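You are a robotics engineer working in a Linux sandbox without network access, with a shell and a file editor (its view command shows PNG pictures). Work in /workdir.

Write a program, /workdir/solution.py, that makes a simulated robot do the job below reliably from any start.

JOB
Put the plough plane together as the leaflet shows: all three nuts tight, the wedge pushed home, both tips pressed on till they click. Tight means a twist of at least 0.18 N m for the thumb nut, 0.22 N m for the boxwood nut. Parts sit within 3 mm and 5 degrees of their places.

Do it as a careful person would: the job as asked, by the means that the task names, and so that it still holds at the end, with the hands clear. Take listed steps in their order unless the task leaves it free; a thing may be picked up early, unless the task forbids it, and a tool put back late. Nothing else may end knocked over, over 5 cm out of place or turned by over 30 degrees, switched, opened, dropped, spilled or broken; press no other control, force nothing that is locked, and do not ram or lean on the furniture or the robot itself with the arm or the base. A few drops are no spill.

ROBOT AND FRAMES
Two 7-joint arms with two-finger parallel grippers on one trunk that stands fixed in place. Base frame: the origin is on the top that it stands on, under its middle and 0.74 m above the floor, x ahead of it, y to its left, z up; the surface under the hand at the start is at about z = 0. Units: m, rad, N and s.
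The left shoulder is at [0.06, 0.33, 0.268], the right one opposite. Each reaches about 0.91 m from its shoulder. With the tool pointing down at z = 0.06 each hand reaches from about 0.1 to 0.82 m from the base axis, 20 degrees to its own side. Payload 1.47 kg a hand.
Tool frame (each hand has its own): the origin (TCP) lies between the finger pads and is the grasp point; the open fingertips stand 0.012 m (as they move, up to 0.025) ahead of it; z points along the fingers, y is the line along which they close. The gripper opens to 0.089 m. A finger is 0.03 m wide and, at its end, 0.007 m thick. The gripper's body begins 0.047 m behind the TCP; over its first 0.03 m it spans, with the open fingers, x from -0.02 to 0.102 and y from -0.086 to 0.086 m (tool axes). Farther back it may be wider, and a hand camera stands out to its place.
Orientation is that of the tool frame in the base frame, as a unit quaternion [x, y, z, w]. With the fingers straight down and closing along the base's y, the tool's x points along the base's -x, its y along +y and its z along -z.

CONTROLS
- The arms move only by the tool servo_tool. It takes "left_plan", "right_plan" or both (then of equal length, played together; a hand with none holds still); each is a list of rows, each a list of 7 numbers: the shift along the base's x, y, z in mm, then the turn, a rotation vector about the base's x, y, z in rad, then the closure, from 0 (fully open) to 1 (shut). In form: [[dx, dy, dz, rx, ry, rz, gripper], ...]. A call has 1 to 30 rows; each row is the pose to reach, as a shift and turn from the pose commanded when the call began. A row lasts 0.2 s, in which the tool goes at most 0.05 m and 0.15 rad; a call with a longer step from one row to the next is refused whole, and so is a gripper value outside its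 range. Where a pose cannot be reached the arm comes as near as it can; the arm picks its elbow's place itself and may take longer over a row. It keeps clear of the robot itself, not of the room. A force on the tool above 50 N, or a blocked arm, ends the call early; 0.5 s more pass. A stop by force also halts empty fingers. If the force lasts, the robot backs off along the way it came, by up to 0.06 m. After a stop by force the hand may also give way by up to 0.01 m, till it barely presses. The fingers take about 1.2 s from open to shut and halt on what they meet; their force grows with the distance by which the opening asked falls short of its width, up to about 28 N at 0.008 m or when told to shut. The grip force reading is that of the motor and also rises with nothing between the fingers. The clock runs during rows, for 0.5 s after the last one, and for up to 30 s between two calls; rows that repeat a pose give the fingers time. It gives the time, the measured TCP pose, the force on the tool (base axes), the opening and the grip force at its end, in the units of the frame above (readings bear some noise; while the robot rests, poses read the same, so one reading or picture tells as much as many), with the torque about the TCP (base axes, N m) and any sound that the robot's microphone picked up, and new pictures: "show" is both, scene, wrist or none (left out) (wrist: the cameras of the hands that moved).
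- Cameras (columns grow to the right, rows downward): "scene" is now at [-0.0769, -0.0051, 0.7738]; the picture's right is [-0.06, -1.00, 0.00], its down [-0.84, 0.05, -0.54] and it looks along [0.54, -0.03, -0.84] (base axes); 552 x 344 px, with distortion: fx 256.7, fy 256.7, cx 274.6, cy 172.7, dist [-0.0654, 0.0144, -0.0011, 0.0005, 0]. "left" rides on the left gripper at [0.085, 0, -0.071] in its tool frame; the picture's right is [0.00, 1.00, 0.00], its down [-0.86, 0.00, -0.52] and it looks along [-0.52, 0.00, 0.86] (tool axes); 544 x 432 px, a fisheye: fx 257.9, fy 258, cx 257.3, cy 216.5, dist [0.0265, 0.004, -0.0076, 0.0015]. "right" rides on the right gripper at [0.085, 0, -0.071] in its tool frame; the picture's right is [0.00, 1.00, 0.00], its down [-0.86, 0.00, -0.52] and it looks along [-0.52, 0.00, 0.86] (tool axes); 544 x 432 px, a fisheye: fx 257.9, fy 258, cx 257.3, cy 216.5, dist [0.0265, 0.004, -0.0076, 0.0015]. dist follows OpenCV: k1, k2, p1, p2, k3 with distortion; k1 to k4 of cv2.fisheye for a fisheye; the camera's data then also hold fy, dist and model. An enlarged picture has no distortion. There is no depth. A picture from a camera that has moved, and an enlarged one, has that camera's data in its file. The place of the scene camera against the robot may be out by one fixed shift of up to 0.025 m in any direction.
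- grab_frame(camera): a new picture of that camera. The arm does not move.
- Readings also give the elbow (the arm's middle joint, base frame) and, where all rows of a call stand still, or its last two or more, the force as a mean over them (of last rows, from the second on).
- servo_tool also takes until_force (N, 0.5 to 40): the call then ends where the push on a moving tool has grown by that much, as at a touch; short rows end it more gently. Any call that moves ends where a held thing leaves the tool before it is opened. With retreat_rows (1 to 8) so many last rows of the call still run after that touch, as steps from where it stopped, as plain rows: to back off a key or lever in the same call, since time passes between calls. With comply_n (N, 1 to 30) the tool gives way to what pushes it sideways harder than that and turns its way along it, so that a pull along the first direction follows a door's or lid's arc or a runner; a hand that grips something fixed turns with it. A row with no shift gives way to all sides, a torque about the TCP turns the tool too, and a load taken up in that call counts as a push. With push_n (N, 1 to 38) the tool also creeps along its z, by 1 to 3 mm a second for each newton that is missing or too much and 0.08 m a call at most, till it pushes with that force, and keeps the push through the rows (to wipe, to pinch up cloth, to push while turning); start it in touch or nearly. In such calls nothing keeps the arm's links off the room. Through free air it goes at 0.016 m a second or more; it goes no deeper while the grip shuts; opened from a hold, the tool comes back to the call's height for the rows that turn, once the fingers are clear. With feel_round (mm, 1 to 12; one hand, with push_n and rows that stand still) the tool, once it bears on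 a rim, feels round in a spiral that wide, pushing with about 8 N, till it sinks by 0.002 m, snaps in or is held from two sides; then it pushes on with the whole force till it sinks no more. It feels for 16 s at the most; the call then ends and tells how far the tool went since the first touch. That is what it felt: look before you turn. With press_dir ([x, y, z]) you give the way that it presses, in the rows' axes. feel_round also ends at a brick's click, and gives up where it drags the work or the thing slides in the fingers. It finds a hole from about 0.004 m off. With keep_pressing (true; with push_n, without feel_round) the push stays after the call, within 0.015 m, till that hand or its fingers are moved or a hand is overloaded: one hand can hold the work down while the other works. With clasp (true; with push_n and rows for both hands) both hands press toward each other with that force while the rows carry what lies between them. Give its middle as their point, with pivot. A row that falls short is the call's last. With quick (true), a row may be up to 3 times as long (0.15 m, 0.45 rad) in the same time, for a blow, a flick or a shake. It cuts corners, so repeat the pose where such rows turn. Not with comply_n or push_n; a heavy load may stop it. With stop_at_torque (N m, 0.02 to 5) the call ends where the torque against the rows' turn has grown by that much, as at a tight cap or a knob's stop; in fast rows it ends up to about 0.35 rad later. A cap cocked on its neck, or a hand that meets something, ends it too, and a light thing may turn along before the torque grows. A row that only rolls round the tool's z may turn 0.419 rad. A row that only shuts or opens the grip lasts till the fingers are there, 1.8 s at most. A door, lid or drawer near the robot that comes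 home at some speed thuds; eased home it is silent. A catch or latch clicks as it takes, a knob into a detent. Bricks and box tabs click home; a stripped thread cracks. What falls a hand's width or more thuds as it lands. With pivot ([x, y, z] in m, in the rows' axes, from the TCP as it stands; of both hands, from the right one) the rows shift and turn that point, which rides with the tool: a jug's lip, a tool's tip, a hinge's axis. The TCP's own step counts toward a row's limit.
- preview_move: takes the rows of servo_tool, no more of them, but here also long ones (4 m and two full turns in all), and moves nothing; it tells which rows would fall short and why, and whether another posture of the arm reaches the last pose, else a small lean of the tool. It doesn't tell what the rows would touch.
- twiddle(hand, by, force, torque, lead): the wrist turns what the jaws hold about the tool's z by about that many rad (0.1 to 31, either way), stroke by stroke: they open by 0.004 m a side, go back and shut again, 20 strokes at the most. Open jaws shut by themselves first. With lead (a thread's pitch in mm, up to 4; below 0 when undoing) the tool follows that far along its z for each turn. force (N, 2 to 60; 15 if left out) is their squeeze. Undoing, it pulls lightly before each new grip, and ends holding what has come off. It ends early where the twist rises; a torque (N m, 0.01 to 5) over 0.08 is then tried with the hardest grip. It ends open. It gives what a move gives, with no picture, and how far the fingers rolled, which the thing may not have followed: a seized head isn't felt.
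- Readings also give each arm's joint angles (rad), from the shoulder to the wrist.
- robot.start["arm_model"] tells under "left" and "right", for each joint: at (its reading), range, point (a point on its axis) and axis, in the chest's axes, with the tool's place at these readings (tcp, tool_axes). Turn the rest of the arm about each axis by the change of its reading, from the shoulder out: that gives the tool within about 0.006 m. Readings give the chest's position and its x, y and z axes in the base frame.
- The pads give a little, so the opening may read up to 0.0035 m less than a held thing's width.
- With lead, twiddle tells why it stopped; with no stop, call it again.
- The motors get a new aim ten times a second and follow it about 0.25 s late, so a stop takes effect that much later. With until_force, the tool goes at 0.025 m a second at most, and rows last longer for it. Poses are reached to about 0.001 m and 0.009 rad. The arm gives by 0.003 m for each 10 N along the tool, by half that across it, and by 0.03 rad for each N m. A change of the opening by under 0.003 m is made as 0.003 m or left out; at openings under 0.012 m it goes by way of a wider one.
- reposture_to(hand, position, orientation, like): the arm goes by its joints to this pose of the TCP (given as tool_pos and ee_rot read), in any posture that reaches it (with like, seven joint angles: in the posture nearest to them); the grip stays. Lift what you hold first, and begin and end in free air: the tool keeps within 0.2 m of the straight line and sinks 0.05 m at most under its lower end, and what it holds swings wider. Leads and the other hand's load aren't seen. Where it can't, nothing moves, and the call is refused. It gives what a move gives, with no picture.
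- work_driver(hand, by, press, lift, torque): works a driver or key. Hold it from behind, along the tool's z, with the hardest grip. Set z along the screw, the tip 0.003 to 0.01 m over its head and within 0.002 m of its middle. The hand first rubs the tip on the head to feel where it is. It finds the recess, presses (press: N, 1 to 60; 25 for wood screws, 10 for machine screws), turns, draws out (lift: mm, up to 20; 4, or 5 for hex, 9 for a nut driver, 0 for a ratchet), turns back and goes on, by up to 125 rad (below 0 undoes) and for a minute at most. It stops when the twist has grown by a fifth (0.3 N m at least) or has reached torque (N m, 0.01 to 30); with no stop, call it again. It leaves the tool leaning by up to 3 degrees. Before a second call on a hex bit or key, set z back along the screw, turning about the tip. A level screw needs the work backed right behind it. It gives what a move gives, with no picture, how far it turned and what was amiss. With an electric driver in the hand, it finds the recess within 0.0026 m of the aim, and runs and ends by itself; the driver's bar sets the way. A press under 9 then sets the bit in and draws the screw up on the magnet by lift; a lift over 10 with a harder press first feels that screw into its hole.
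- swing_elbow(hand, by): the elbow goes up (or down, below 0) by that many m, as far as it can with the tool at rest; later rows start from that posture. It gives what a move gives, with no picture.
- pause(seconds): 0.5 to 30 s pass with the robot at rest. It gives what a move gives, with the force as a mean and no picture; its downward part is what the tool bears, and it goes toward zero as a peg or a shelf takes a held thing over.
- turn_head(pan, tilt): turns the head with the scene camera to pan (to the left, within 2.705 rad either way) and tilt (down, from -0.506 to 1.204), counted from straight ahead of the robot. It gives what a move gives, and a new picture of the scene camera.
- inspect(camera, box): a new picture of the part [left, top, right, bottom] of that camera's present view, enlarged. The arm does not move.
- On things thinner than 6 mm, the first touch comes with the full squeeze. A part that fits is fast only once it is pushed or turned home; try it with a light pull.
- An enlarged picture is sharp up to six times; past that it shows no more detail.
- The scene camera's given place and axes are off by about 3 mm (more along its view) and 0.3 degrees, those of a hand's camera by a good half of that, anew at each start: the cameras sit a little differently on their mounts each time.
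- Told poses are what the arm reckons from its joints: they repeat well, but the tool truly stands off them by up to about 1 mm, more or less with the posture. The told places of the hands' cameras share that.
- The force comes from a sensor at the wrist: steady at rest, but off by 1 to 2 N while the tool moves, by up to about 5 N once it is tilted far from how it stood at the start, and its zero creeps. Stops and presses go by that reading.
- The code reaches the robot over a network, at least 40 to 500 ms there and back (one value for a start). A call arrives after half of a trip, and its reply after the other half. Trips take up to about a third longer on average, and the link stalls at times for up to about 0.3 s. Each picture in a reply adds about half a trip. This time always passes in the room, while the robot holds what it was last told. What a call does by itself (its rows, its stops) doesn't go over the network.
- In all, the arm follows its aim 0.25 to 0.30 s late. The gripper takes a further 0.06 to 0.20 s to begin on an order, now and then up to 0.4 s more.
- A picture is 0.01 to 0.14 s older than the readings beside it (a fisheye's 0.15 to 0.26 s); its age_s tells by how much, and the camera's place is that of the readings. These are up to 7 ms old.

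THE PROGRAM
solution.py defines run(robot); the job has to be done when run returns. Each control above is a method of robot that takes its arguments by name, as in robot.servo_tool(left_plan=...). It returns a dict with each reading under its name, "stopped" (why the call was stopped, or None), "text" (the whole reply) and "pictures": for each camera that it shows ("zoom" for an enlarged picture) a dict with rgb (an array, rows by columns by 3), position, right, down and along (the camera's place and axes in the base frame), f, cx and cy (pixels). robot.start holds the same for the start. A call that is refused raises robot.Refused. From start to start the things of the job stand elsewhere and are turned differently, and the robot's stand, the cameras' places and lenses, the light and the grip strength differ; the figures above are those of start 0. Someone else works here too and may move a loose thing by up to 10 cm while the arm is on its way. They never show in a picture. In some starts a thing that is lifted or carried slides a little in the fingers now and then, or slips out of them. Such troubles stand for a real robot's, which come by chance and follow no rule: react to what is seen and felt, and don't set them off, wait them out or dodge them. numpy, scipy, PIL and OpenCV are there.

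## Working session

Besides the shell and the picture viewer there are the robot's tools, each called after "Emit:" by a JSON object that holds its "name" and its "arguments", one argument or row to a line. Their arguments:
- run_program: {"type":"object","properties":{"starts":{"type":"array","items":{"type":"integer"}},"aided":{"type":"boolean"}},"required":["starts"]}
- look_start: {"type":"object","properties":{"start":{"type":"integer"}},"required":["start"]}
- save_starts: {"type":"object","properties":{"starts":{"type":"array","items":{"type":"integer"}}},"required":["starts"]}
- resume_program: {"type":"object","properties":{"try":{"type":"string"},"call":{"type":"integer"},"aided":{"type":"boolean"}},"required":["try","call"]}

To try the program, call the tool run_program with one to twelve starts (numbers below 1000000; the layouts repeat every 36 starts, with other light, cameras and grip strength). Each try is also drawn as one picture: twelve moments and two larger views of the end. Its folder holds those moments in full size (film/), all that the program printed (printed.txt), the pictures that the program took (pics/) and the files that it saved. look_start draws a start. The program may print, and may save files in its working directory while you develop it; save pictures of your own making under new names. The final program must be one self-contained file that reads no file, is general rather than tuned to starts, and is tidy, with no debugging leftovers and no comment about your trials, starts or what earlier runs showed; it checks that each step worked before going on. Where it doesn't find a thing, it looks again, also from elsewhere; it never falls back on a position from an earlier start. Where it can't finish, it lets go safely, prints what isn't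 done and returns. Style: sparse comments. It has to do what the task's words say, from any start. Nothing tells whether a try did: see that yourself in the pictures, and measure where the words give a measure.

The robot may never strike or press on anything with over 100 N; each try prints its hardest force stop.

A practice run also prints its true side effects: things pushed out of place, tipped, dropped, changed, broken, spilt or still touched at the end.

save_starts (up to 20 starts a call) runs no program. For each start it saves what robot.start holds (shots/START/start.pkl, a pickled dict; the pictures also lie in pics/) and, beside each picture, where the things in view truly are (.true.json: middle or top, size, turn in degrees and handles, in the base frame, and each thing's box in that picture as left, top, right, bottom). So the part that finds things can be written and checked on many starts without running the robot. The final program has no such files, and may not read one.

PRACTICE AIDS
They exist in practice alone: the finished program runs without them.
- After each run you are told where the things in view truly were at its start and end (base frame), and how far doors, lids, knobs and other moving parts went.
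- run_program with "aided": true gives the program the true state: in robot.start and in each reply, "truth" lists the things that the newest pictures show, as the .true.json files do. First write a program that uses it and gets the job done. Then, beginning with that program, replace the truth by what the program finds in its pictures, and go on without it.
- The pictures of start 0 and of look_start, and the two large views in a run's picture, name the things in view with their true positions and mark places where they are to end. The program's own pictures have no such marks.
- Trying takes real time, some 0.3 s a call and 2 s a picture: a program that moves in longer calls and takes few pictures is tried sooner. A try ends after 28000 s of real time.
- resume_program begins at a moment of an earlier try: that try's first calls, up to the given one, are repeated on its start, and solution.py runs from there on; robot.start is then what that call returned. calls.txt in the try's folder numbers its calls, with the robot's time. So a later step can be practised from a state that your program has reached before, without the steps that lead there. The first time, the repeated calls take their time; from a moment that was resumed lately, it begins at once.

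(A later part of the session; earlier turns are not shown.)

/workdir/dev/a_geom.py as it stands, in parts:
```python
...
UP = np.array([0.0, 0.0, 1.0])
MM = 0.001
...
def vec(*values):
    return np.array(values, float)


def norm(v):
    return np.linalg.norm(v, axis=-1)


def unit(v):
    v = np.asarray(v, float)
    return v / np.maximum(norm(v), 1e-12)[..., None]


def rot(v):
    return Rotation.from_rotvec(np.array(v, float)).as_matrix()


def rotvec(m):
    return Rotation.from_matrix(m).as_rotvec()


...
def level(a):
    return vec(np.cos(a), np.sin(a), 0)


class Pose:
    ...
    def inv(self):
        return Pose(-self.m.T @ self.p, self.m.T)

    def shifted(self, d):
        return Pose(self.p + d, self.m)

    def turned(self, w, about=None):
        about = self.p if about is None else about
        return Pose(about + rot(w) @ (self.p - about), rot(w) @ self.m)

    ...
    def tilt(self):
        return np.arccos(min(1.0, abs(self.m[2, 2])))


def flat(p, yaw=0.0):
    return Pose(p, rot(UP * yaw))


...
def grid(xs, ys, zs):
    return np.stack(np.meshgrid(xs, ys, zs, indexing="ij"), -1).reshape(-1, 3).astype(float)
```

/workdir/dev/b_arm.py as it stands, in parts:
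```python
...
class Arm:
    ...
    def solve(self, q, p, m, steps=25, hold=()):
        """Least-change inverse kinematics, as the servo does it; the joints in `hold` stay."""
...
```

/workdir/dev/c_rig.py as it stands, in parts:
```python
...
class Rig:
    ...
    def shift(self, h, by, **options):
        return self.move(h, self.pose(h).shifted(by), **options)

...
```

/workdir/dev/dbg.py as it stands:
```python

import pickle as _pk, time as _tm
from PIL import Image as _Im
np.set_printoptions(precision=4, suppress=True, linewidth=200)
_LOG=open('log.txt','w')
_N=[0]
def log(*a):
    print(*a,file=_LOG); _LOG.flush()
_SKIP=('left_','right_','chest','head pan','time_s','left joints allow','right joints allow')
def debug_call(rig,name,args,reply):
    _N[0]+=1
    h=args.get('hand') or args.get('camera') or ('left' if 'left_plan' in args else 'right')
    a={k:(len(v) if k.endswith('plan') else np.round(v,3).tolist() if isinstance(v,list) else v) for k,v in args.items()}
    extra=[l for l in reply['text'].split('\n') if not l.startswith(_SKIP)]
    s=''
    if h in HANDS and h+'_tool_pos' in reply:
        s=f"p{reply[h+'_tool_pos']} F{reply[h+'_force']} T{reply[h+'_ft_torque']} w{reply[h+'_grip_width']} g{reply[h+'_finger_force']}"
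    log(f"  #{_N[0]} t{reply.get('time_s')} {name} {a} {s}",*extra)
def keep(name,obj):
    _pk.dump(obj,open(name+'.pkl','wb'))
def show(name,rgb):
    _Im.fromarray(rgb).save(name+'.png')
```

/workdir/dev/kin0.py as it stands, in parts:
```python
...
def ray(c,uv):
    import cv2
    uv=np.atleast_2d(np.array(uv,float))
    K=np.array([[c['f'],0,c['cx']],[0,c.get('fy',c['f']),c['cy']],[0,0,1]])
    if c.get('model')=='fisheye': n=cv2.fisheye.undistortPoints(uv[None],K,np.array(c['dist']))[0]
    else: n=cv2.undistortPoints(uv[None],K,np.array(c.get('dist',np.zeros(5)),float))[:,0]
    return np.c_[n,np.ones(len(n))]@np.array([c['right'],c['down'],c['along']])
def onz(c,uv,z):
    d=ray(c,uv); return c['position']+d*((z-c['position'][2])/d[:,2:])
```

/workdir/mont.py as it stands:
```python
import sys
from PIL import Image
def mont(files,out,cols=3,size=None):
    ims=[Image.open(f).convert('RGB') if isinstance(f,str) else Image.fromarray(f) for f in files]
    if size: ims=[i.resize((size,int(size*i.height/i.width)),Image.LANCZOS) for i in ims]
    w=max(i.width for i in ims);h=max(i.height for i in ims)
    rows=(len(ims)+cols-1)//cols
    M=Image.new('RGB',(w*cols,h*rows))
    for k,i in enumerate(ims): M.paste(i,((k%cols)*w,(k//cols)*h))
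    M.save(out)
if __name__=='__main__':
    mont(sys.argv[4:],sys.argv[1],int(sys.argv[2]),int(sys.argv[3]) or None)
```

View /tmp/m1.png

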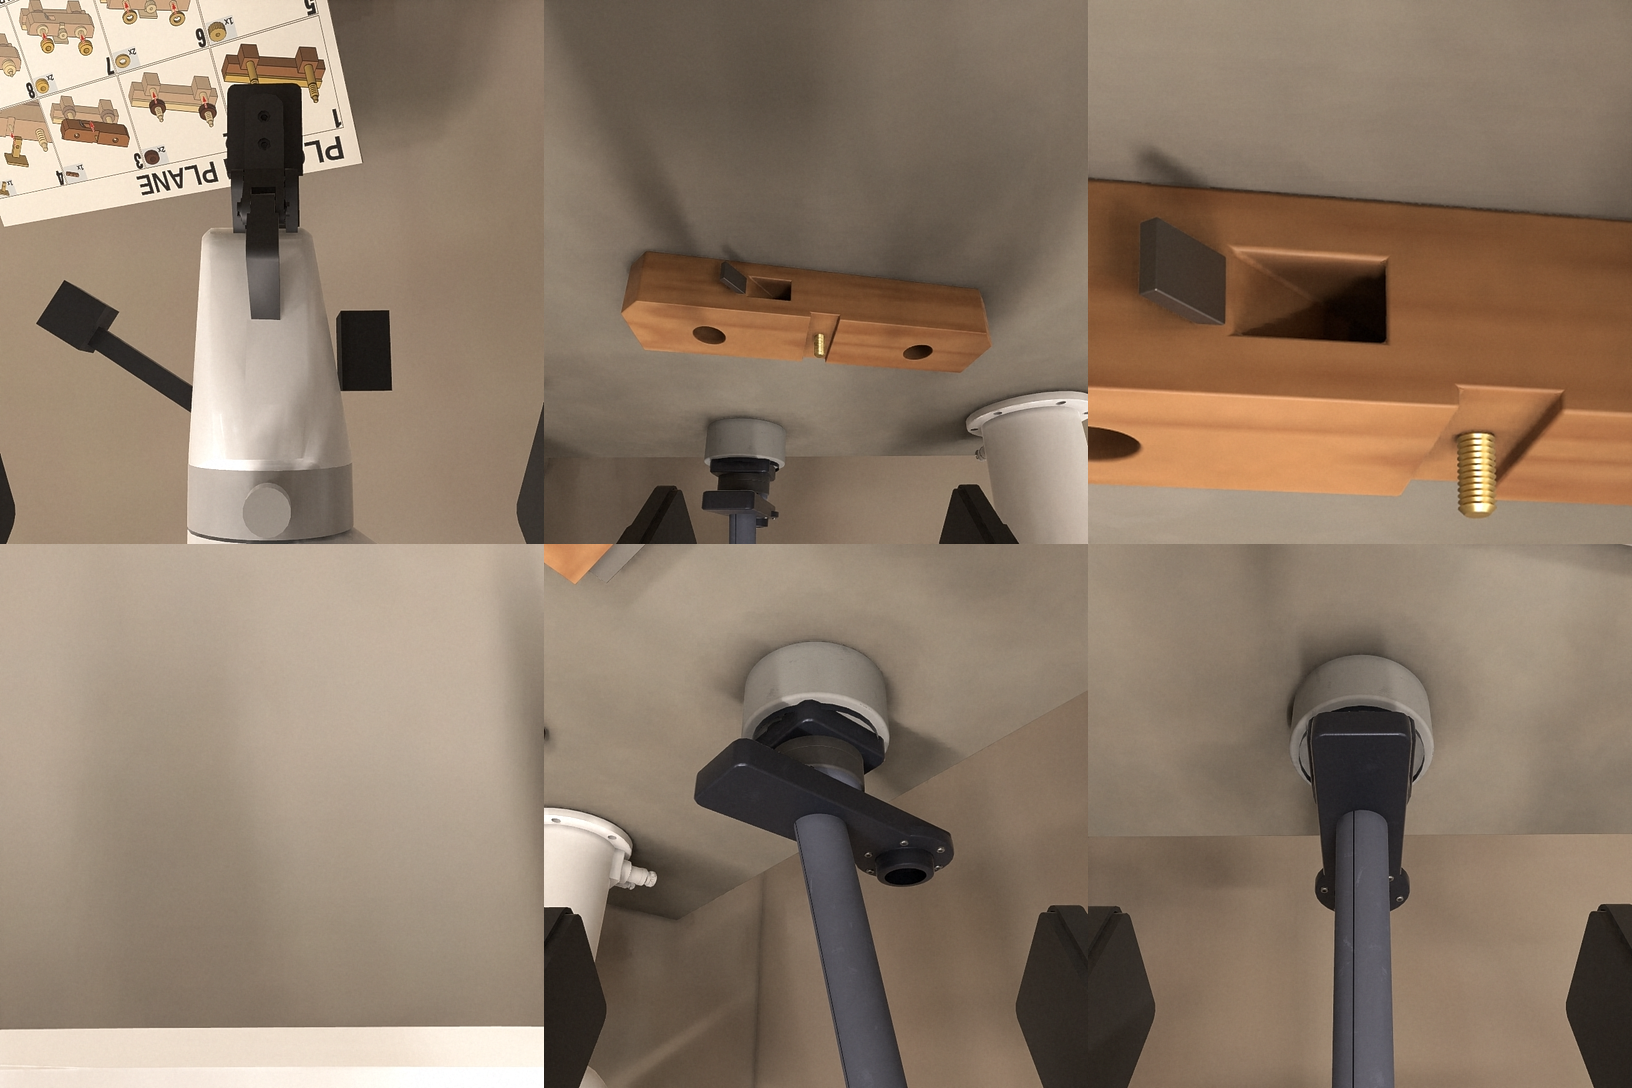

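View /tmp/m2.png

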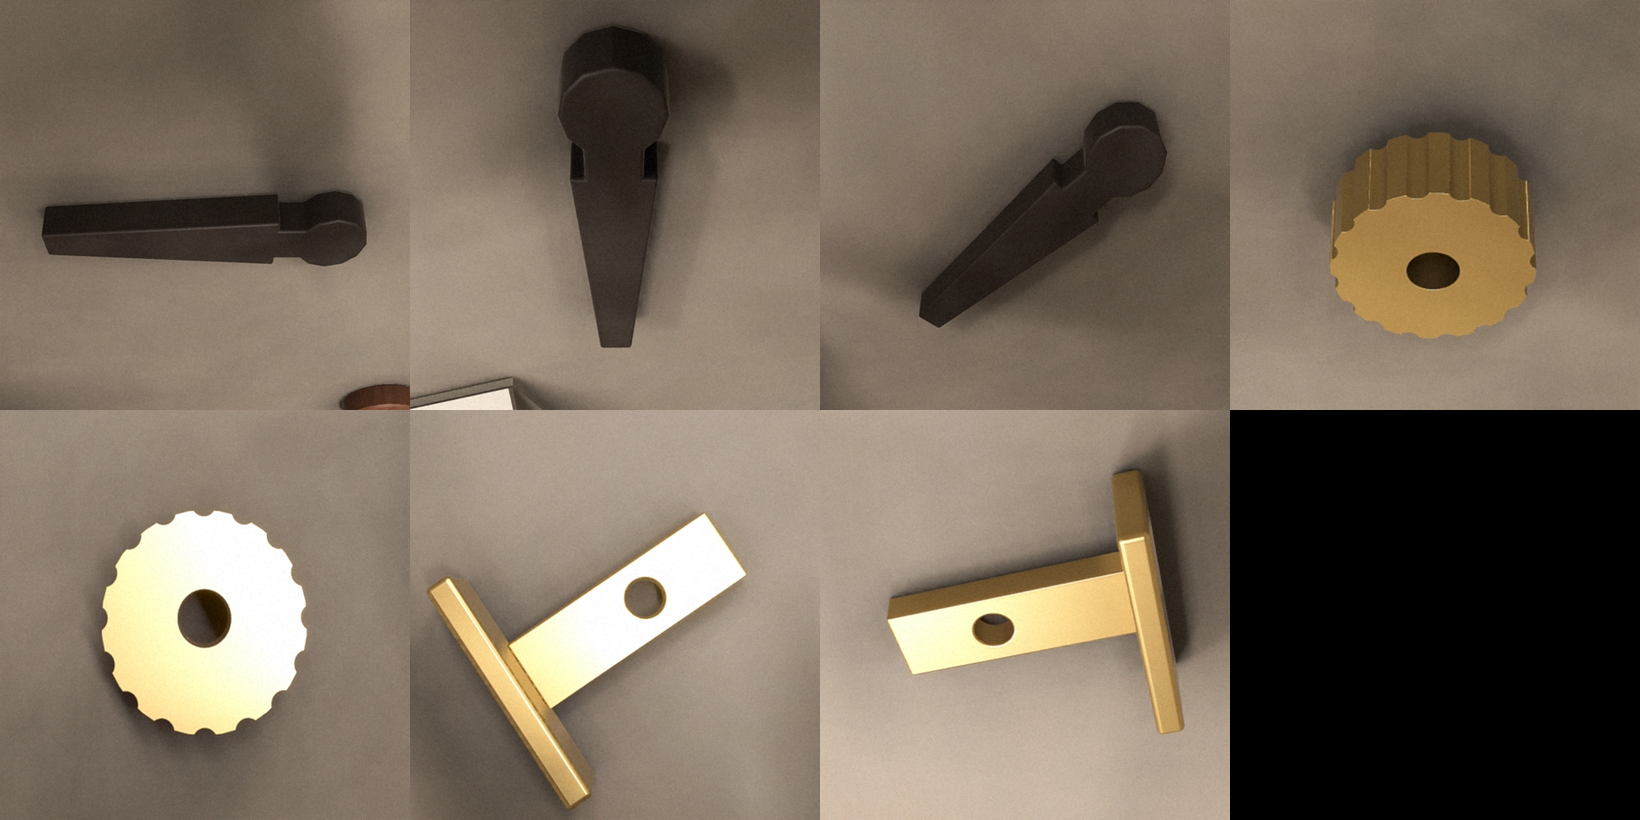

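```bash
cd /workdir
cat > /tmp/t.py <<'E'
import sys,pickle,cv2; sys.path.insert(0,'dev'); sys.path.insert(0,'.')
from kin0 import *
np.set_printoptions(precision=1,suppress=True,linewidth=200)
def L(r,n): return pickle.load(open(f'runs/{r}/{n}.pkl','rb'))
A='006_start30';B='009_start33'
def tri(*obs):
    M=np.zeros((3,3));b=np.zeros(3)
    for c,uv in obs:
        d=unit(ray(c,uv)[0]);P=np.eye(3)-np.outer(d,d);M+=P;b+=P@c['position']
    return np.linalg.solve(M,b)
def loc(P,o,yaw):
    return (np.atleast_2d(P)-[o[0],o[1],0])@R.from_euler('z',yaw,degrees=True).as_matrix()*1000
sa,sa2,sb,sc,sc2,st=[L(A,n) for n in('s_a','s_a2','s_b','s_c','s_c2','s_top')]
o=(0.295,-0.117)
f=lambda P:loc(P,o,88)[0]
print('hole1',f(tri((sa,(164,336)),(sb,(1211-1088,132)),(sc,(230,717-544)),(st,(1244-1088,836-544)))))
print('hole2',f(tri((sa,(380,343)),(sb,(1455-1088,458)),(sc,(303,938-544)),(st,(1477-1088,847-544)))))
print('stud top',f(tri((sa2,(821-544,397)),(sb,(1351-1088,374)),(sc2,(806-544,924-544)),(st,(1361-1088,851-544)))))
print('groove floor',f(tri((sa2,(782-544,256)),(st,(1349-1088,798-544)))),f(tri((sa2,(875-544,257)),(st,(1377-1088,799-544)),(sb,(1448-1088,322)))))
print('skate corners',f(tri((sa2,(709-544,138)),(st,(1329-1088,767-544)),(sb,(1461-1088,186)))),f(tri((sa2,(844-544,142)),(st,(1368-1088,769-544)),(sb,(1496-1088,254)))))
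for z in (0.028,):
    print(z,loc(onz(st,np.array([(1161,788),(1172,860),(1196,883),(1521,897),(1545,876),(1562,806),(1228,836),(1261,836),(1349,797),(1347,889),(1378,799),(1374,891),(1353,851),(1368,851)])-[1088,544],z),o,88))
print('skate',loc(onz(st,np.array([(1172,759),(1329,767),(1368,769),(1553,778)])-[1088,544],0.0155),o,88))
print('iron',loc(onz(st,np.array([(1433,895),(1444,908),(1447,904),(1439,895)])-[1088,544],0.019),o,88))
o=(0.248,-0.093)
c=L(B,'s_b')
def ony(c,uv,o,yaw,y):
    Rm=R.from_euler('z',yaw,degrees=True).as_matrix();d=ray(c,uv)@Rm;p=(c['position']-[o[0],o[1],0])@Rm
    return (p+d*((y-p[1])/d[:,1:2]))*1000
for y in(-0.022,-0.024,-0.026):
  print('mortise',ony(c,np.array([(1229,246),(1390,256),(1388,344),(1231,335),(1458,385),(1563,392),(1454,403),(1564,410),(1300,194),(1226,257),(1226,324)])-[1088,0],o,81,y))
fa,fa2,fb,ft=[L(A,n) for n in('f_a','f_a2','f_b','f_top')]
f=lambda P:loc(P,(0.5,0.056),0)[0]
print('tip1',f(tri((fa,(373,343)),(fb,(1296-1088,332)),(ft,(236,735-544)))))
print('tip2',f(tri((fa,(154,410)),(fa2,(827-544,387)),(fb,(1321-1088,469)),(ft,(217,992-544)))))
print('screws',f(tri((fa,(437,130)),(ft,(188,642-544)))),f(tri((fa,(128,378)),(fa2,(721-544,267)),(fb,(1443-1088,363)),(ft,(294,1020-544)))))
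print('jig',f(tri((fa,(450,113)),(ft,(179,628-544)))),f(tri((fa,(36,284)),(ft,(173,1017-544)))),f(tri((fa2,(708-544,287)),(fb,(1448-1088,367)),(ft,(298,1025-544)))),f(tri((fa,(425,285)),(ft,(370,654-544)))))
print('strip',f(tri((fa,(402,276)),(ft,(308,689-544)))),f(tri((fa,(401,291)),(ft,(337,691-544)))),f(tri((fb,(1397-1088,368)),(ft,(264,1006-544)),(fa2,(718-544,205)))),f(tri((fb,(1428-1088,368)),(ft,(286,1007-544)))))
print('block',f(tri((fa,(364,208)),(fb,(1252-1088,100)),(ft,(207,729-544)))),f(tri((fa,(300,231)),(fb,(1264-1088,176)),(ft,(205,793-544)))),f(tri((fb,(1349-1088,100)),(ft,(259,733-544)))))
print('body',f(tri((fa,(401,236)),(ft,(261,688-544)))),f(tri((fa2,(651-544,107)),(ft,(232,1000-544)))))
wa,wt=L(A,'w_a'),L(A,'w_top')
g=lambda a,b:loc(tri((wa,np.array(a)-[544,544]),(wt,np.array(b)-[1088,544])),(0.695,-0.035),0)[0]
print('pegs',g((875,846),(1370,788)),g((773,918),(1375,911)))
print('rack',g((895,696),(1295,697)),g((972,824),(1447,699)),g((614,946),(1329,1033)),g((708,1001),(1436,1034)))
print('bar',g((657,933),(1330,993)),g((647,944),(1331,1006)),g((733,994),(1432,1008)))
print('screw',g((889,721),(1309,714)),g((706,996),(1426,1025)))
ma,mb=L(B,'m_a'),L(B,'m_b')
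g=lambda a,b:tri((ma,np.array(a)-[544,544]),(mb,np.array(b)-[1088,544]))*1000
print('mast',g((737,748),(1402,717)),g((742,765),(1402,735)),g((697,790),(1317,735)),g((815,815),(1357,811)), onz(mb,[(1362-1088,655-544)],0)*1000)
c=L(B,'g_a')
d=ray(c,[(227,85),(301,85),(203,229),(310,229),(188,466),(352,466),(341,311),(391,311),(391,390),(37,322),(67,281),(117,311),(192,398)])
p=c['position']; Rm=R.from_euler('z',-0.5).as_matrix(); d=d@Rm;p=(p-[0.35,0.2,0.33])@Rm
print((p+d*(-p[1]/d[:,1:2]))*1000)
E
python3 /tmp/t.py
```

```text
hole1 [-60.2   1.6  28.4]
hole2 [60.7  0.7 27.9]
stud top [ 0.3 -2.8 38.3]
groove floor [-6.7 21.6 25.4] [ 7.7 21.  25.5]
skate corners [-17.6  35.   15.2] [ 2.4 35.3 15.6]
0.028 [[ -98.9   22.1   28. ]
 [-100.4  -10.4   28. ]
 [ -89.8  -21.5   28. ]
 [  89.9  -22.2   28. ]
 [ 100.3  -10.9   28. ]
 [  99.7   22.    28. ]
 [ -69.1    2.2   28. ]
 [ -52.1    2.8   28. ]
 [  -6.9   21.8   28. ]
 [  -7.2  -21.6   28. ]
 [   7.5   21.5   28. ]
 [   7.7  -22.1   28. ]
 [  -4.4   -2.4   28. ]
 [   3.5   -2.1   28. ]]
skate [[-97.   36.1  15.5]
 [-17.8  35.8  15.5]
 [  2.1  35.7  15.5]
 [ 97.8  35.5  15.5]]
iron [[ 42.6 -24.1  19. ]
 [ 50.  -31.2  19. ]
 [ 51.5 -28.9  19. ]
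 [ 46.  -24.   19. ]]
mortise [[ 39.4 -22.    6.8]
 [ 16.8 -22.    6.5]
 [ 17.2 -22.   19.5]
 [ 39.  -22.   19.7]
 [  7.2 -22.   24.9]
 [ -8.1 -22.   25. ]
 [  7.8 -22.   27.6]
 [ -8.2 -22.   27.7]
 [ 29.6 -22.   -1.7]
 [ 39.8 -22.    8.4]
 [ 39.7 -22.   18.1]]
mortise [[ 39.5 -24.    7.8]
 [ 17.2 -24.    7.5]
 [ 17.5 -24.   20.4]
 [ 39.1 -24.   20.5]
 [  7.7 -24.   25.7]
 [ -7.4 -24.   25.8]
 [  8.3 -24.   28.3]
 [ -7.5 -24.   28.4]
 [ 29.8 -24.   -0.6]
 [ 39.9 -24.    9.4]
 [ 39.8 -24.   19. ]]
mortise [[ 39.6 -26.    8.8]
 [ 17.6 -26.    8.5]
 [ 17.9 -26.   21.3]
 [ 39.2 -26.   21.4]
 [  8.2 -26.   26.5]
 [ -6.7 -26.   26.6]
 [  8.8 -26.   29.1]
 [ -6.8 -26.   29.2]
 [ 30.  -26.    0.5]
 [ 40.  -26.   10.4]
 [ 39.9 -26.   19.9]]
tip1 [-61.9 -21.1 111. ]
tip2 [ 59.1 -21.  110.6]
screws [-117.4  -51.2   19.9] [114.9  49.1  18.1]
jig [-122.8  -56.5   19.5] [120.3 -55.9  16.3] [119.8  53.1  18.2] [-123.6   55.    18. ]
strip [-99.5  18.4  37.8] [-101.3   35.9   33.6] [98.6 19.4 30.5] [97.2 37.4 30.8]
block [-77.  -36.6  34.9] [-44.  -36.7  33. ] [-78.1  -5.8  35.2]
body [-98.5  -8.   33.2] [96.2 -7.6 29.7]
pegs [-1.5 -0.3 23.1] [54.1 -0.5 21.8]
rack [-31.3 -29.2   7.6] [-30.6  29.7   5. ] [139.  -30.    5.7] [139.1  29.1   5.4]
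bar [105.4 -25.7  15.3] [112.9 -25.7  16.9] [112.9  26.3  16. ]
screw [-25.4 -24.4   7.4] [132.   23.2   8. ]
mast [ 74.  -21.6  92.5] [ 69.9 -21.3 101.8] [70.6 23.4 98.4] [-0.5  3.3 94.7] [[50.7 -0.2  0. ]]
[[ 25.    0.  -38.3]
 [-12.7   0.  -37.9]
 [ 35.7   0.   37.1]
 [-16.8   0.   37.3]
 [ 40.4   0.  149.8]
 [-35.3   0.  149.4]
 [-31.3   0.   77.6]
 [-55.1   0.   77.7]
 [-54.1   0.  114.9]
 [115.2   0.   82.9]
 [101.7   0.   62.9]
 [ 76.5   0.   77.6]
 [ 39.2   0.  118.8]]
```

```bash
cd /workdir; cat > dev/d_shape.py <<'E'


# ---------------------------------------------------------------- shapes and their fit to pictures

class Shape:
    """Faces that hide what lies behind them and edges that show in a picture; sizes are given in mm."""

    def __init__(self):
        self.faces, self.edges = [], []

    def face(self, *corners):
        c = np.array(corners) * MM
        self.faces += [(c[0], a, b) for a, b in zip(c[1:], c[2:])]

    def edge(self, a, b, n1, n2, sharp=True):
        self.edges.append([np.array(a) * MM, np.array(b) * MM, unit(n1), unit(n2), np.full(3, float(sharp))])

    def prism(self, outline, z0, z1, foot=True):
        """An upright prism on an anticlockwise outline."""
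        low, high = (np.c_[outline, np.full(len(outline), float(z))] for z in (z0, z1))
        sides = unit(np.cross(np.roll(low, -1, 0) - low, UP))
        for i in range(len(low)):
            k = (i + 1) % len(low)
            self.face(low[i], low[k], high[k], high[i])
            self.face(high.mean(0), high[i], high[k])
            self.face(low.mean(0), low[k], low[i])
            self.edge(high[i], high[k], sides[i], UP)
            self.edge(low[i], high[i], sides[i], sides[i - 1], sides[i] @ sides[i - 1] < 0.8)
            if foot:
                self.edge(low[i], low[k], sides[i], -UP)
        return self

    def box(self, x0, x1, y0, y1, z0, z1, foot=True):
        return self.prism([(x0, y0), (x1, y0), (x1, y1), (x0, y1)], z0, z1, foot)

    def lathe(self, profile, x=0.0, y=0.0, faint=(), n=32):
        """A turned part; its profile of (radius, height) runs up the outside and over the top."""
        out = np.array([level(a) for a in np.arange(n) * 2 * np.pi / n])
        mid = unit(out + np.roll(out, -1, 0))
        rings = [out * r * 1.003 + [x, y, z] for r, z in profile]
        normals = [unit(mid * (z1 - z0) - UP * (r1 - r0)) for (r0, z0), (r1, z1) in zip(profile, profile[1:])]
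        for j, ring in enumerate(rings):
            for i in range(n):
                k = (i + 1) % n
                if j < len(normals):
                    self.face(ring[i], ring[k], rings[j + 1][k], rings[j + 1][i])
                    if profile[j + 1][1] > profile[j][1]:
                        self.edge(ring[i], rings[j + 1][i], normals[j][i], normals[j][i - 1], False)
                if profile[j][0] > 0:
                    self.edge(ring[i], ring[k], normals[max(j - 1, 0)][i], normals[min(j, len(normals) - 1)][i], j not in faint)
        return self

    def mark(self, points, normal):
        """A closed line on a face."""
        for a, b in zip(points, np.roll(points, -1, 0)):
            self.edge(a, b, normal, normal)
        return self

    def bore(self, x, y, z, radius):
        return self.mark([level(a) * radius * 1.003 + [x, y, z] for a in np.arange(32) * np.pi / 16], UP)

    def done(self):
        self.faces, self.edges = np.array(self.faces), np.array(self.edges)
        return self

    def samples(self, eye, spacing):
        """Points and directions along the edges that can show from `eye`."""
        a, b, n1, n2, sharp = self.edges.transpose(1, 0, 2)
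        view = unit(eye - (a + b) / 2)
        f1, f2 = (view * n1).sum(1), (view * n2).sum(1)
        shows = ((f1 * f2 < 0) | ((sharp[:, 0] > 0) & (np.maximum(f1, f2) > 0.1))) & (norm(b - a) > 1e-5)
        counts = np.where(shows, np.maximum(1, np.round(norm(b - a) / spacing)), 0).astype(int)
        index = np.repeat(np.arange(len(a)), counts)
        t = (np.arange(len(index)) - np.repeat(np.cumsum(counts) - counts, counts) + 0.5) / counts[index]
        self.picked = index, t  #DBG
        return a[index] + t[:, None] * (b - a)[index], unit(b - a)[index]


def hidden(eye, points, faces, slack=0.0004):
    """Which points lie behind one of the triangles."""
    a, b, c = (faces - eye).transpose(1, 0, 2)
    volume = (a * np.cross(b, c)).sum(1)
    keep = np.abs(volume) > 1e-14
    planes = [(np.cross(u, v)[keep] / volume[keep, None]).astype(np.float32) for u, v in ((a, b), (b, c), (c, a))]
    d = points - eye
    d = (d * (1 - slack / norm(d))[:, None]).astype(np.float32)
    u, v, w = (d @ x.T for x in planes)
    return ((u >= 0) & (v >= 0) & (w >= 0) & (u + v + w > 1)).any(1)


class View:
    """A picture with its camera."""

    def __init__(self, picture, blockers=()):
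        self.rgb = picture["rgb"]
        axes = Rotation.from_matrix(np.array([picture["right"], picture["down"], picture["along"]]).T).as_matrix()
        self.told = self.pose = Pose(picture["position"], axes)
        self.f = vec(picture["f"], picture.get("fy", picture["f"]))
        self.centre = vec(picture["cx"], picture["cy"])
        self.model, self.dist = picture.get("model"), picture.get("dist")
        self.blockers = list(blockers)
        self.cache = {}

    def project(self, points):
        v = self.pose.inv()(points)
        n = v[..., :2] / np.maximum(v[..., 2:], 1e-3)
        r = np.maximum(norm(n), 1e-9)[..., None]
        if self.model == "fisheye":
            a = np.arctan(r)
            n = n / r * a * (1 + sum(k * a ** (2 * i + 2) for i, k in enumerate(self.dist)))
        elif self.model:
            r = np.minimum(r, 1.6)
            n = n * (1 + self.dist[0] * r ** 2 + self.dist[1] * r ** 4)
        return n * self.f + self.centre

    def inside(self, uv, border=2):
        height, width = self.rgb.shape[:2]
        ok = ((uv >= border) & (uv <= vec(width, height) - 1 - border)).all(-1)
        return ok & (norm(uv - self.centre) < 265) if self.model == "fisheye" else ok

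    def pixel(self, point):
        """The size of a pixel at this point."""
        v = self.pose.inv()(point)
        return (norm(v) if self.model == "fisheye" else v[2]) / self.f[0]

    def gradients(self):
        if "gradients" not in self.cache:
            image = np.sqrt(cv2.GaussianBlur(self.rgb.astype(np.float32), (0, 0), 1.1) + 10)
            grey = image.mean(2, keepdims=True)
            image = grey + 2.0 * (image - grey)
            gx, gy = (cv2.Sobel(image, cv2.CV_32F, dx, 1 - dx, ksize=3) / 8 for dx in (1, 0))
            self.cache["gradients"] = gx, gy, max(0.05, 2.5 * np.median(np.sqrt((gx ** 2 + gy ** 2).sum(2))))
        return self.cache["gradients"]


class Outline:
    """A shape's edges in one view, and where the picture has edges across them."""

    def __init__(self, view, shape, pose, reach, others=(), focus=None):
        pixel = view.pixel(pose(shape.edges[:, 0].mean(0)))
        points, along = shape.samples(pose.inv()(view.pose.p), max(0.0008, 4 * pixel))
        points, along = pose(points), along @ pose.m.T
        uv = view.project(points)
        keep = view.inside(uv, 4)
        if focus is not None:
            keep &= focus(pose.inv()(points))
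        for thing, place in [(shape, pose), *others, *view.blockers]:
            if keep.any():
                keep[keep] = ~hidden(place.inv()(view.pose.p), place.inv()(points[keep]), thing.faces)
        self.picked = [x[keep] for x in shape.picked]  #DBG
        self.view, self.points, self.uv, self.pixel = view, points[keep], uv[keep], pixel
        tangent = unit(view.project(self.points + 1e-4 * along[keep]) - self.uv)
        self.normal = tangent[:, ::-1] * [1, -1]
        self.pull = np.stack([((view.project(self.points + 1e-5 * e) - self.uv) * self.normal).sum(1) / 1e-5
                              for e in np.eye(3)], 1)
        self.span = int(np.clip(1.2 * reach / pixel, 5, 150))
        offsets = np.arange(-self.span, self.span + 1)
        self.peak = self.where = np.zeros((0, len(offsets)))
        if not keep.any():
            return
        gx, gy, floor = view.gradients()
        across = alongside = 0
        for side in (-1.5, 0, 1.5):
            at = (self.uv + side * tangent)[:, None] + offsets[:, None] * self.normal[:, None]
            x, y = (cv2.remap(g, at.astype(np.float32), None, cv2.INTER_CUBIC) for g in (gx, gy))
            across = across + x * self.normal[:, :1, None] + y * self.normal[:, 1:, None]
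            alongside = alongside + x * tangent[:, :1, None] + y * tangent[:, 1:, None]
        r, stray = norm(across) / 3, norm(alongside) / 3
        before, after = np.roll(r, 1, 1), np.roll(r, -1, 1)
        top = (r > before) & (r >= after) & (r > floor) & (stray < 0.5 * r) & (np.abs(offsets) < self.span)
        self.peak = top * r / (r + 3 * floor)
        self.where = offsets + top * 0.5 * (before - after) / np.minimum(before - 2 * r + after, -1e-6)

    def jacobian(self, about):
        return np.c_[self.pull, np.cross(self.points - about, self.pull)]

    def scores(self, shifts, tolerance):
        """Edge evidence for each row of shifts (pixels along the normals)."""
        soft = ndimage.maximum_filter1d(self.peak, 2 * int(tolerance / 2) + 1, 1)
        soft = ndimage.gaussian_filter1d(soft, max(0.6, tolerance / 2), 1)
        index = np.clip(np.rint(shifts).astype(int) + self.span, 0, 2 * self.span)
        return soft[np.arange(len(soft)), index].sum(1)

    def match(self, shift, sigma):
        """The likely offset of each edge point, and the trust in it."""
        w = self.peak * np.exp(-0.5 * ((self.where - shift[:, None]) / sigma) ** 2)
        total = w.sum(1)
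        return (w * self.where).sum(1) / np.maximum(total, 1e-9), total / (total + 0.15)

    def support(self):
        return ((self.peak > 0) & (np.abs(self.where) < max(1.3, 0.00025 / self.pixel))).any(1)


def settle(outlines, jacobians, prior, start, widest):
    """Least squares on the edges, with a window that narrows; `prior` is the spread of each unknown."""
    x = np.array(start, float)
    for share in (1, 0.7, 0.5, 0.35, 0.25, 0.15, 0, 0):
        a, b = np.diag(1 / np.array(prior) ** 2), np.zeros(len(x))
        for o, jac in zip(outlines, jacobians):
            sigma = max(1.2, 0.00015 / o.pixel, share * widest / o.pixel)
            target, trust = o.match(jac @ x, sigma)
            weighted = jac.T * trust * 0.3 / max(1.0, 0.00015 / o.pixel) ** 2
            a, b = a + weighted @ jac, b + weighted @ target
        x = np.linalg.solve(a, b)
    return x, np.linalg.inv(a)


def fit(views, shape, pose, reach=0.004, spin=0.0, rise=0.0, rock=0.0, others=(), focus=None, axes=None):
    """The pose at which the shape's edges lie on the pictures' edges, and the share of them that do.

    The search covers `reach` sideways and `spin` in yaw; `rise` and `rock` are the spreads of height and tilt.
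    """
    axes = np.eye(3) if axes is None else axes
    basis = np.kron(np.eye(2), axes)
    prior = np.maximum(vec(reach, reach, rise, rock, rock, spin), 1e-6)
    for stage in range(3):
        outlines = [Outline(v, shape, pose, 0.002, others, focus) for v in views]
        points = np.vstack([o.points for o in outlines])
        if len(points) < 12:
            return pose, 0.0
        about = points.mean(0) if spin else pose.p
        lever = np.sqrt((norm(points - about) ** 2).mean())
        start, cell = np.zeros(6), max(reach / 10, spin * lever / 10)
        if stage == 0:
            outlines = [Outline(v, shape, pose, 1.4 * reach + 1.5 * spin * lever, others, focus) for v in views]
        outlines = [o for o in outlines if len(o.points)]
        jacobians = [o.jacobian(about) @ basis for o in outlines]
        if stage == 0:
            side = np.linspace(-reach, reach, 2 * int(round(reach / cell)) + 1)
            turns = np.linspace(-spin, spin, 2 * int(round(spin * lever / cell)) + 1)
            tries = np.insert(grid(side, side, turns), [2, 2, 2], 0, 1)
            start = tries[np.argmax(sum(o.scores(tries @ j.T, cell / o.pixel) for o, j in zip(outlines, jacobians)))]
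        x, _ = settle(outlines, jacobians, prior, start, (1.5 * cell, 0.0005, 0.0003)[stage])
        x = basis @ x
        pose = pose.turned(x[3:], about).shifted(x[:3])
    support = np.concatenate([Outline(v, shape, pose, 0.001, others, focus).support() for v in views])
    return pose, support.mean() if len(support) >= 12 else 0.0
E
cat > dev/geo_fit.py <<'E'
import sys,pickle,time; sys.path.insert(0,'.')
for f in('a_geom','b_arm','d_shape'): exec(open(f'dev/{f}.py').read())
from mont import mont
np.set_printoptions(precision=2,suppress=True,linewidth=200)
def L(r,n): return View(pickle.load(open(f'runs/{r}/{n}.pkl','rb')))
def draw(v,items,scale=1):
    im=v.rgb.copy() if scale==1 else cv2.resize(v.rgb,None,fx=scale,fy=scale,interpolation=cv2.INTER_CUBIC)
    for sh,po,*rest in items:
        o=Outline(v,sh,po,0.001,*rest)
        if len(o.uv)==0: continue
        for p,s in zip(o.uv,o.support()): cv2.circle(im,tuple(np.int32(((p+.5)*scale-.5)*16)),14,(0,255,0) if s else (255,0,0),-1,cv2.LINE_AA,4)
    return im
def joint(groups,dims,free,widths=(0.002,0.0015,0.001,0.0007,0.0005,0.0003,0.0003),dimprior=2.0):
    """groups: dict(build, pose, views, cam(key), yaw free). Fits poses (x,y,yaw), dims, mounts."""
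    cams=sorted({g['cam'] for g in groups}); mount={c:Pose() for c in cams}
    n=3*len(groups)+6*len(cams)+len(free)
    for W in widths:
        O,J=[],[]
        for gi,g in enumerate(groups):
            sh=g['build'](dims); var={}
            for k in free:
                s2=g['build']({**dims,k:dims[k]+0.01})
                if np.abs(s2.edges[:,:2]-sh.edges[:,:2]).max()>0: var[k]=s2
            for v in g['views']:
                v.pose=v.told*mount[g['cam']]
                o=Outline(v,sh,g['pose'],3*W+0.001)
                if len(o.points)==0: continue
                j=np.zeros((len(o.points),n)); j[:,3*gi:3*gi+3]=o.jacobian(g['pose'].p)[:,[0,1,5]]
                c0=3*len(groups)+6*cams.index(g['cam'])
                j[:,c0:c0+6]=-o.jacobian(v.pose.p)@np.kron(np.eye(2),v.pose.m)
                idx,t=o.picked
                for k,s2 in var.items():
                    d=(s2.edges-sh.edges)[idx]; d=(d[:,0]*(1-t[:,None])+d[:,1]*t[:,None])@g['pose'].m.T/0.01
                    j[:,n-len(free)+free.index(k)]=(d*o.pull).sum(1)
                # a small shift of each view by itself
                O.append(o);J.append(j)
        m=len(O); J=[np.c_[j,np.zeros((len(j),3*m))] for j in J]
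        for i,(o,j) in enumerate(zip(O,J)): j[:,n+3*i:n+3*i+3]=o.pull
        prior=np.r_[[0.005,0.005,0.05]*len(groups),([0.002]*3+[0.003]*3)*len(cams),[dimprior]*len(free),[0.0001]*3*m]
        x,cov=settle(O,J,prior,np.zeros(len(prior)),W)
        for gi,g in enumerate(groups): g['pose']=g['pose'].turned(UP*x[3*gi+2]).shifted([x[3*gi],x[3*gi+1],0])
        for ci,c in enumerate(cams):
            d=x[3*len(groups)+6*ci:][:6]; mount[c]=mount[c]*Pose(d[:3],rot(d[3:]))
        for i,k in enumerate(free): dims[k]+=x[n-len(free)+i]
    for g in groups:
        for v in g['views']: v.pose=v.told*mount[g['cam']]
    for c in cams: print(c,'mount mm',mount[c].p*1000,'deg',np.degrees(rotvec(mount[c].m)))
    print(', '.join(f'{k}={dims[k]:.2f}({np.sqrt(cov[n-len(free)+i,n-len(free)+i]):.2f})' for i,k in enumerate(free)))
    print('view shifts',np.round(x[n:]*1000,2))
    for g in groups: print(g['build'].__name__,g['pose'].p*1000,np.degrees(g['pose'].yaw))
    return mount
def stock(d):
    s=Shape(); L,W,H,c,g=d['sL'],d['sW'],d['sH'],d['sc'],d['sg']
    s.prism([(-L,W),(-L,-W+c),(-L+c,-W),(-g,-W),(-g,W)],0,H).prism([(g,W),(g,-W),(L-c,-W),(L,-W+c),(L,W)],0,H).box(-g,g,-W,W,0,d['sF'])
    s.box(d['k0'],d['k1'],W,d['ky'],d['kz0'],d['kz1']).box(d['k2'],d['k3'],W,d['ky'],d['kz0'],d['kz1'])
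    s.bore(-d['hx'],d['hy'],H,d['hr']).bore(d['hx'],d['hy'],H,d['hr'])
    s.lathe([(d['tr'],d['sF']),(d['tr'],d['tz']-.8),(d['tr']-.8,d['tz']),(0,d['tz'])],0,d['ty'],n=16)
    s.mark([(d['m0'],-W,d['mz0']),(d['m1'],-W,d['mz0']),(d['m1'],-W,d['mz1']),(d['m0'],-W,d['mz1'])],[0,-1,0])
    s.mark([(d['n0'],W,d['mz0']),(d['n1'],W,d['mz0']),(d['n1'],W,d['mz1']),(d['n0'],W,d['mz1'])],[0,1,0])
    s.prism([(d['i0'],-W),(d['i2'],d['iy2']),(d['i3'],d['iy3']),(d['i1'],-W)],d['iz0'],d['iz1'])
    return s.done()
def fence(d):
    s=Shape()
    s.box(-d['jL'],d['jL'],d['jy0'],d['jy1'],0,d['jH'])
    s.box(-d['fL'],d['fL'],d['fy0'],d['fy1'],d['jH'],d['fH']).box(-d['fL'],d['fL'],d['py0'],d['fy1'],d['fH'],d['pH'])
    for x in(-d['ax'],d['ax']):
        s.box(x-d['bL'],x+d['bL'],d['by0'],d['by1'],d['jH'],d['bH'])
        s.lathe([(d['ar'],d['bH']),(d['ar'],d['az0']),(d['ar']-1.5,d['az0']+.5),(d['ar']-1.5,d['az1']-2),(d['ar2'],d['az1']),(d['ar3'],d['az2']),(d['er'],d['az2']),(d['er'],d['ez']),(d['er2'],113),(0,113)],x,0)
    return s.done()
def rack(d):
    s=Shape()
    s.box(d['rx0'],d['rx1'],-d['rW'],d['rW'],0,d['rH']).box(d['bx0'],d['bx1'],-d['bW'],d['bW'],d['rH'],d['rbH'])
    for x in(0,55):
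        s.lathe([(d['wr'],d['wz0']),(d['wR'],d['wz0']),(d['wR'],d['wz1']),(d['wr'],d['wz1']),(d['wr'],d['wz0'])],x,0)
        s.lathe([(d['pr'],d['rH']),(d['pr'],d['pz0']),(d['pr2'],d['pz']),(0,d['pz'])],x,0)
    return s.done()
def collar(d): return Shape().lathe([(d['cr'],0),(d['cR'],0),(d['cR'],d['cz']),(d['cR2'],12),(d['cr'],12),(d['cr'],0)]).done()
def nut(d): return Shape().lathe([(d['nr'],0),(d['nR0'],0),(d['nR'],d['nz0']),(d['nR'],d['nz1']),(d['nRg'],d['nzg']),(d['nR'],d['nz2']),(d['nR'],d['nz3']),(d['nR2'],16),(d['nr'],16),(d['nr'],0)]).done()
def tip(d): return Shape().lathe([(0,0),(d['pR'],0),(d['pR'],d['pz1']),(d['pR2'],d['pH2']),(0,d['pH2'])]).done()
def thumb(d): return Shape().lathe([(d['ur'],0),(d['uR0'],0),(d['uR0'],d['uz']),(d['uR'],d['uz']),(d['uR'],d['uH']),(d['ur'],d['uH']),(d['ur'],0)]).done()
def stop(d):
    s=Shape().box(-d['dW'],d['dW'],d['dy0'],d['dy1'],0,d['dT']).box(-d['dL'],d['dL'],d['dy1'],d['dy2'],0,d['dH']).bore(0,0,d['dT'],d['dr'])
    return s.done()
def wedge(d):
    a=np.radians([-150,-120,-90,-60,-30,0,30,60,90,120,150]); 
    head=[(d['ec']+d['eR']*np.cos(t),d['eR']*np.sin(t)) for t in a]
    return Shape().prism([(-47,-d['e0']),(d['ex'],-d['e1']),(d['ex'],-d['e2']),*head,(d['ex'],d['e2']),(d['ex'],d['e1']),(-47,d['e0'])],0,d['eH']).done()
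D=dict(sL=100,sW=22,sH=28,sc=10,sg=7.5,sF=25,k0=-98,k1=-18,k2=2,k3=98,ky=36,kz0=12.5,kz1=15.5,hx=60,hy=1,hr=8.5,tr=3,tz=40,ty=-2,m0=17,m1=39.5,mz0=7.5,mz1=20.5,n0=-14,n1=-3,i0=40,i1=44,i2=49.5,iy2=-31.5,i3=51.5,iy3=-29.5,iz0=9,iz1=19,
 jL=121,jy0=-35,jy1=75,jH=18,fL=99,fy0=13,fy1=58,fH=30,py0=40,pH=34,ax=60,bL=16,by0=-15.5,by1=15.5,bH=35,ar=8,az0=78,az1=100,ar2=8,ar3=6,az2=103,er=4.7,ez=112,er2=3.7,
 rx0=-30,rx1=140,rW=30,rH=6,bx0=106,bx1=114,bW=26,rbH=16,wr=8.7,wR=17,wz0=17,wz1=21,pr=7,pz0=22,pr2=6,pz=23,
 cr=8.5,cR=18,cz=11,cR2=17,nr=8,nR0=18,nR=19,nz0=1,nz1=5,nRg=17.5,nzg=6,nz2=7,nz3=13,nR2=17,pR=7.5,pz1=13,pR2=5.5,pH2=17,ur=3,uR0=7,uz=3,uR=12.7,uH=15,dW=7,dy0=-17,dy1=27,dy2=31,dT=6,dL=22,dH=18,dr=3.3,e0=3,e1=9,e2=6,ex=20,ec=36,eR=11,eH=11)
A='006_start30';B='009_start33'
def G(b,p,yaw,cam,run,names): return dict(build=b,pose=flat([*p,0],np.radians(yaw)),cam=cam,views=[L(run,n) for n in names.split()])
if __name__=='__main__':
    groups=[G(stock,(.295,-.117),88,'A',A,'s_a s_a2 s_b s_c s_c2 s_top'),G(fence,(.499,.035),0,'A',A,'f_a f_a2 f_b f_top'),G(rack,(.694,-.035),0,'A',A,'w_a w_top'),
      G(collar,(.499,-.049),0,'A',A,'collar f_a f_top s_c'),G(nut,(.393,-.098),0,'A',A,'nut nut_top s_a2 s_b s_c s_top'),G(tip,(.514,-.102),0,'A',A,'tip f_top'),
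      G(stock,(.248,-.093),81,'B',B,'s_a s_b s_c s_d'),
      G(wedge,(.316,.2),66,'C',B,'w_b w_c w_d'),G(thumb,(.626,.165),0,'C',B,'t_a t_b'),G(stop,(.785,.079),14,'C',B,'d_a d_b')]
    for g in groups:
        sh=g['build'](D); p0=g['pose']
        if g['build'] in(wedge,stop):
            c=[fit(g['views'],sh,flat(p0.p,p0.yaw+k*np.pi)*Pose([0,-0.007*(g['build'] is stop),0]),0.005,0.05) for k in(0,1)]
            g['pose'],sc=max(c,key=lambda c:c[1]); print([x[1] for x in c])
        else:
            t=time.time(); g['pose'],sc=fit(g['views'],sh,p0,0.004,0.03 if g['build'] in(stock,) else 0); print(g['build'].__name__,sc,time.time()-t)
    joint(groups,D,list(D),widths=(0.0015,0.001,0.001,0.0007,0.0005,0.0003,0.0003),dimprior=0.7)
    pickle.dump(D,open('/tmp/D.pkl','wb'))
    ims=[draw(v,[(g['build'](D),g['pose'])]) for g in groups for v in g['views']]
    mont([ims[i] for i in(1,2,5,6,7,8,9,10,25)],'/tmp/m1.png',3)
    mont([ims[i] for i in(12,16,22,28,30,31,33,34)],'/tmp/m2.png',4,410)
E
python3 dev/geo_fit.py
```

```text
stock 0.503859649122807 1.5148015022277832
fence 0.4532472613458529 0.7412307262420654
rack 0.6402877697841727 0.2206118106842041
collar 0.4374255065554231 0.24941492080688477
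nut 0.3271728271728272 0.5957822799682617
tip 0.3593073593073593 0.12492895126342773
stock 0.36360818350898944 0.928633451461792
[np.float64(0.1445042275172944), np.float64(0.41334418226200165)]
thumb 0.30513595166163143 0.11240243911743164
[np.float64(0.6023668639053255), np.float64(0.2759815242494226)]Traceback (most recent call last):
  File "/workdir/dev/geo_fit.py", line 106, in <module>
    joint(groups,D,list(D),widths=(0.0015,0.001,0.001,0.0007,0.0005,0.0003,0.0003),dimprior=0.7)
    ~~~~~^^^^^^^^^^^^^^^^^^^^^^^^^^^^^^^^^^^^^^^^^^^^^^^^^^^^^^^^^^^^^^^^^^^^^^^^^^^^^^^^^^^^^^^
  File "/workdir/dev/geo_fit.py", line 23, in joint
    if np.abs(s2.edges[:,:2]-sh.edges[:,:2]).max()>0: var[k]=s2
              ~~~~~~~~~~~~~~^~~~~~~~~~~~~~~
ValueError: operands could not be broadcast together with shapes (728,2,3) (664,2,3) 
```

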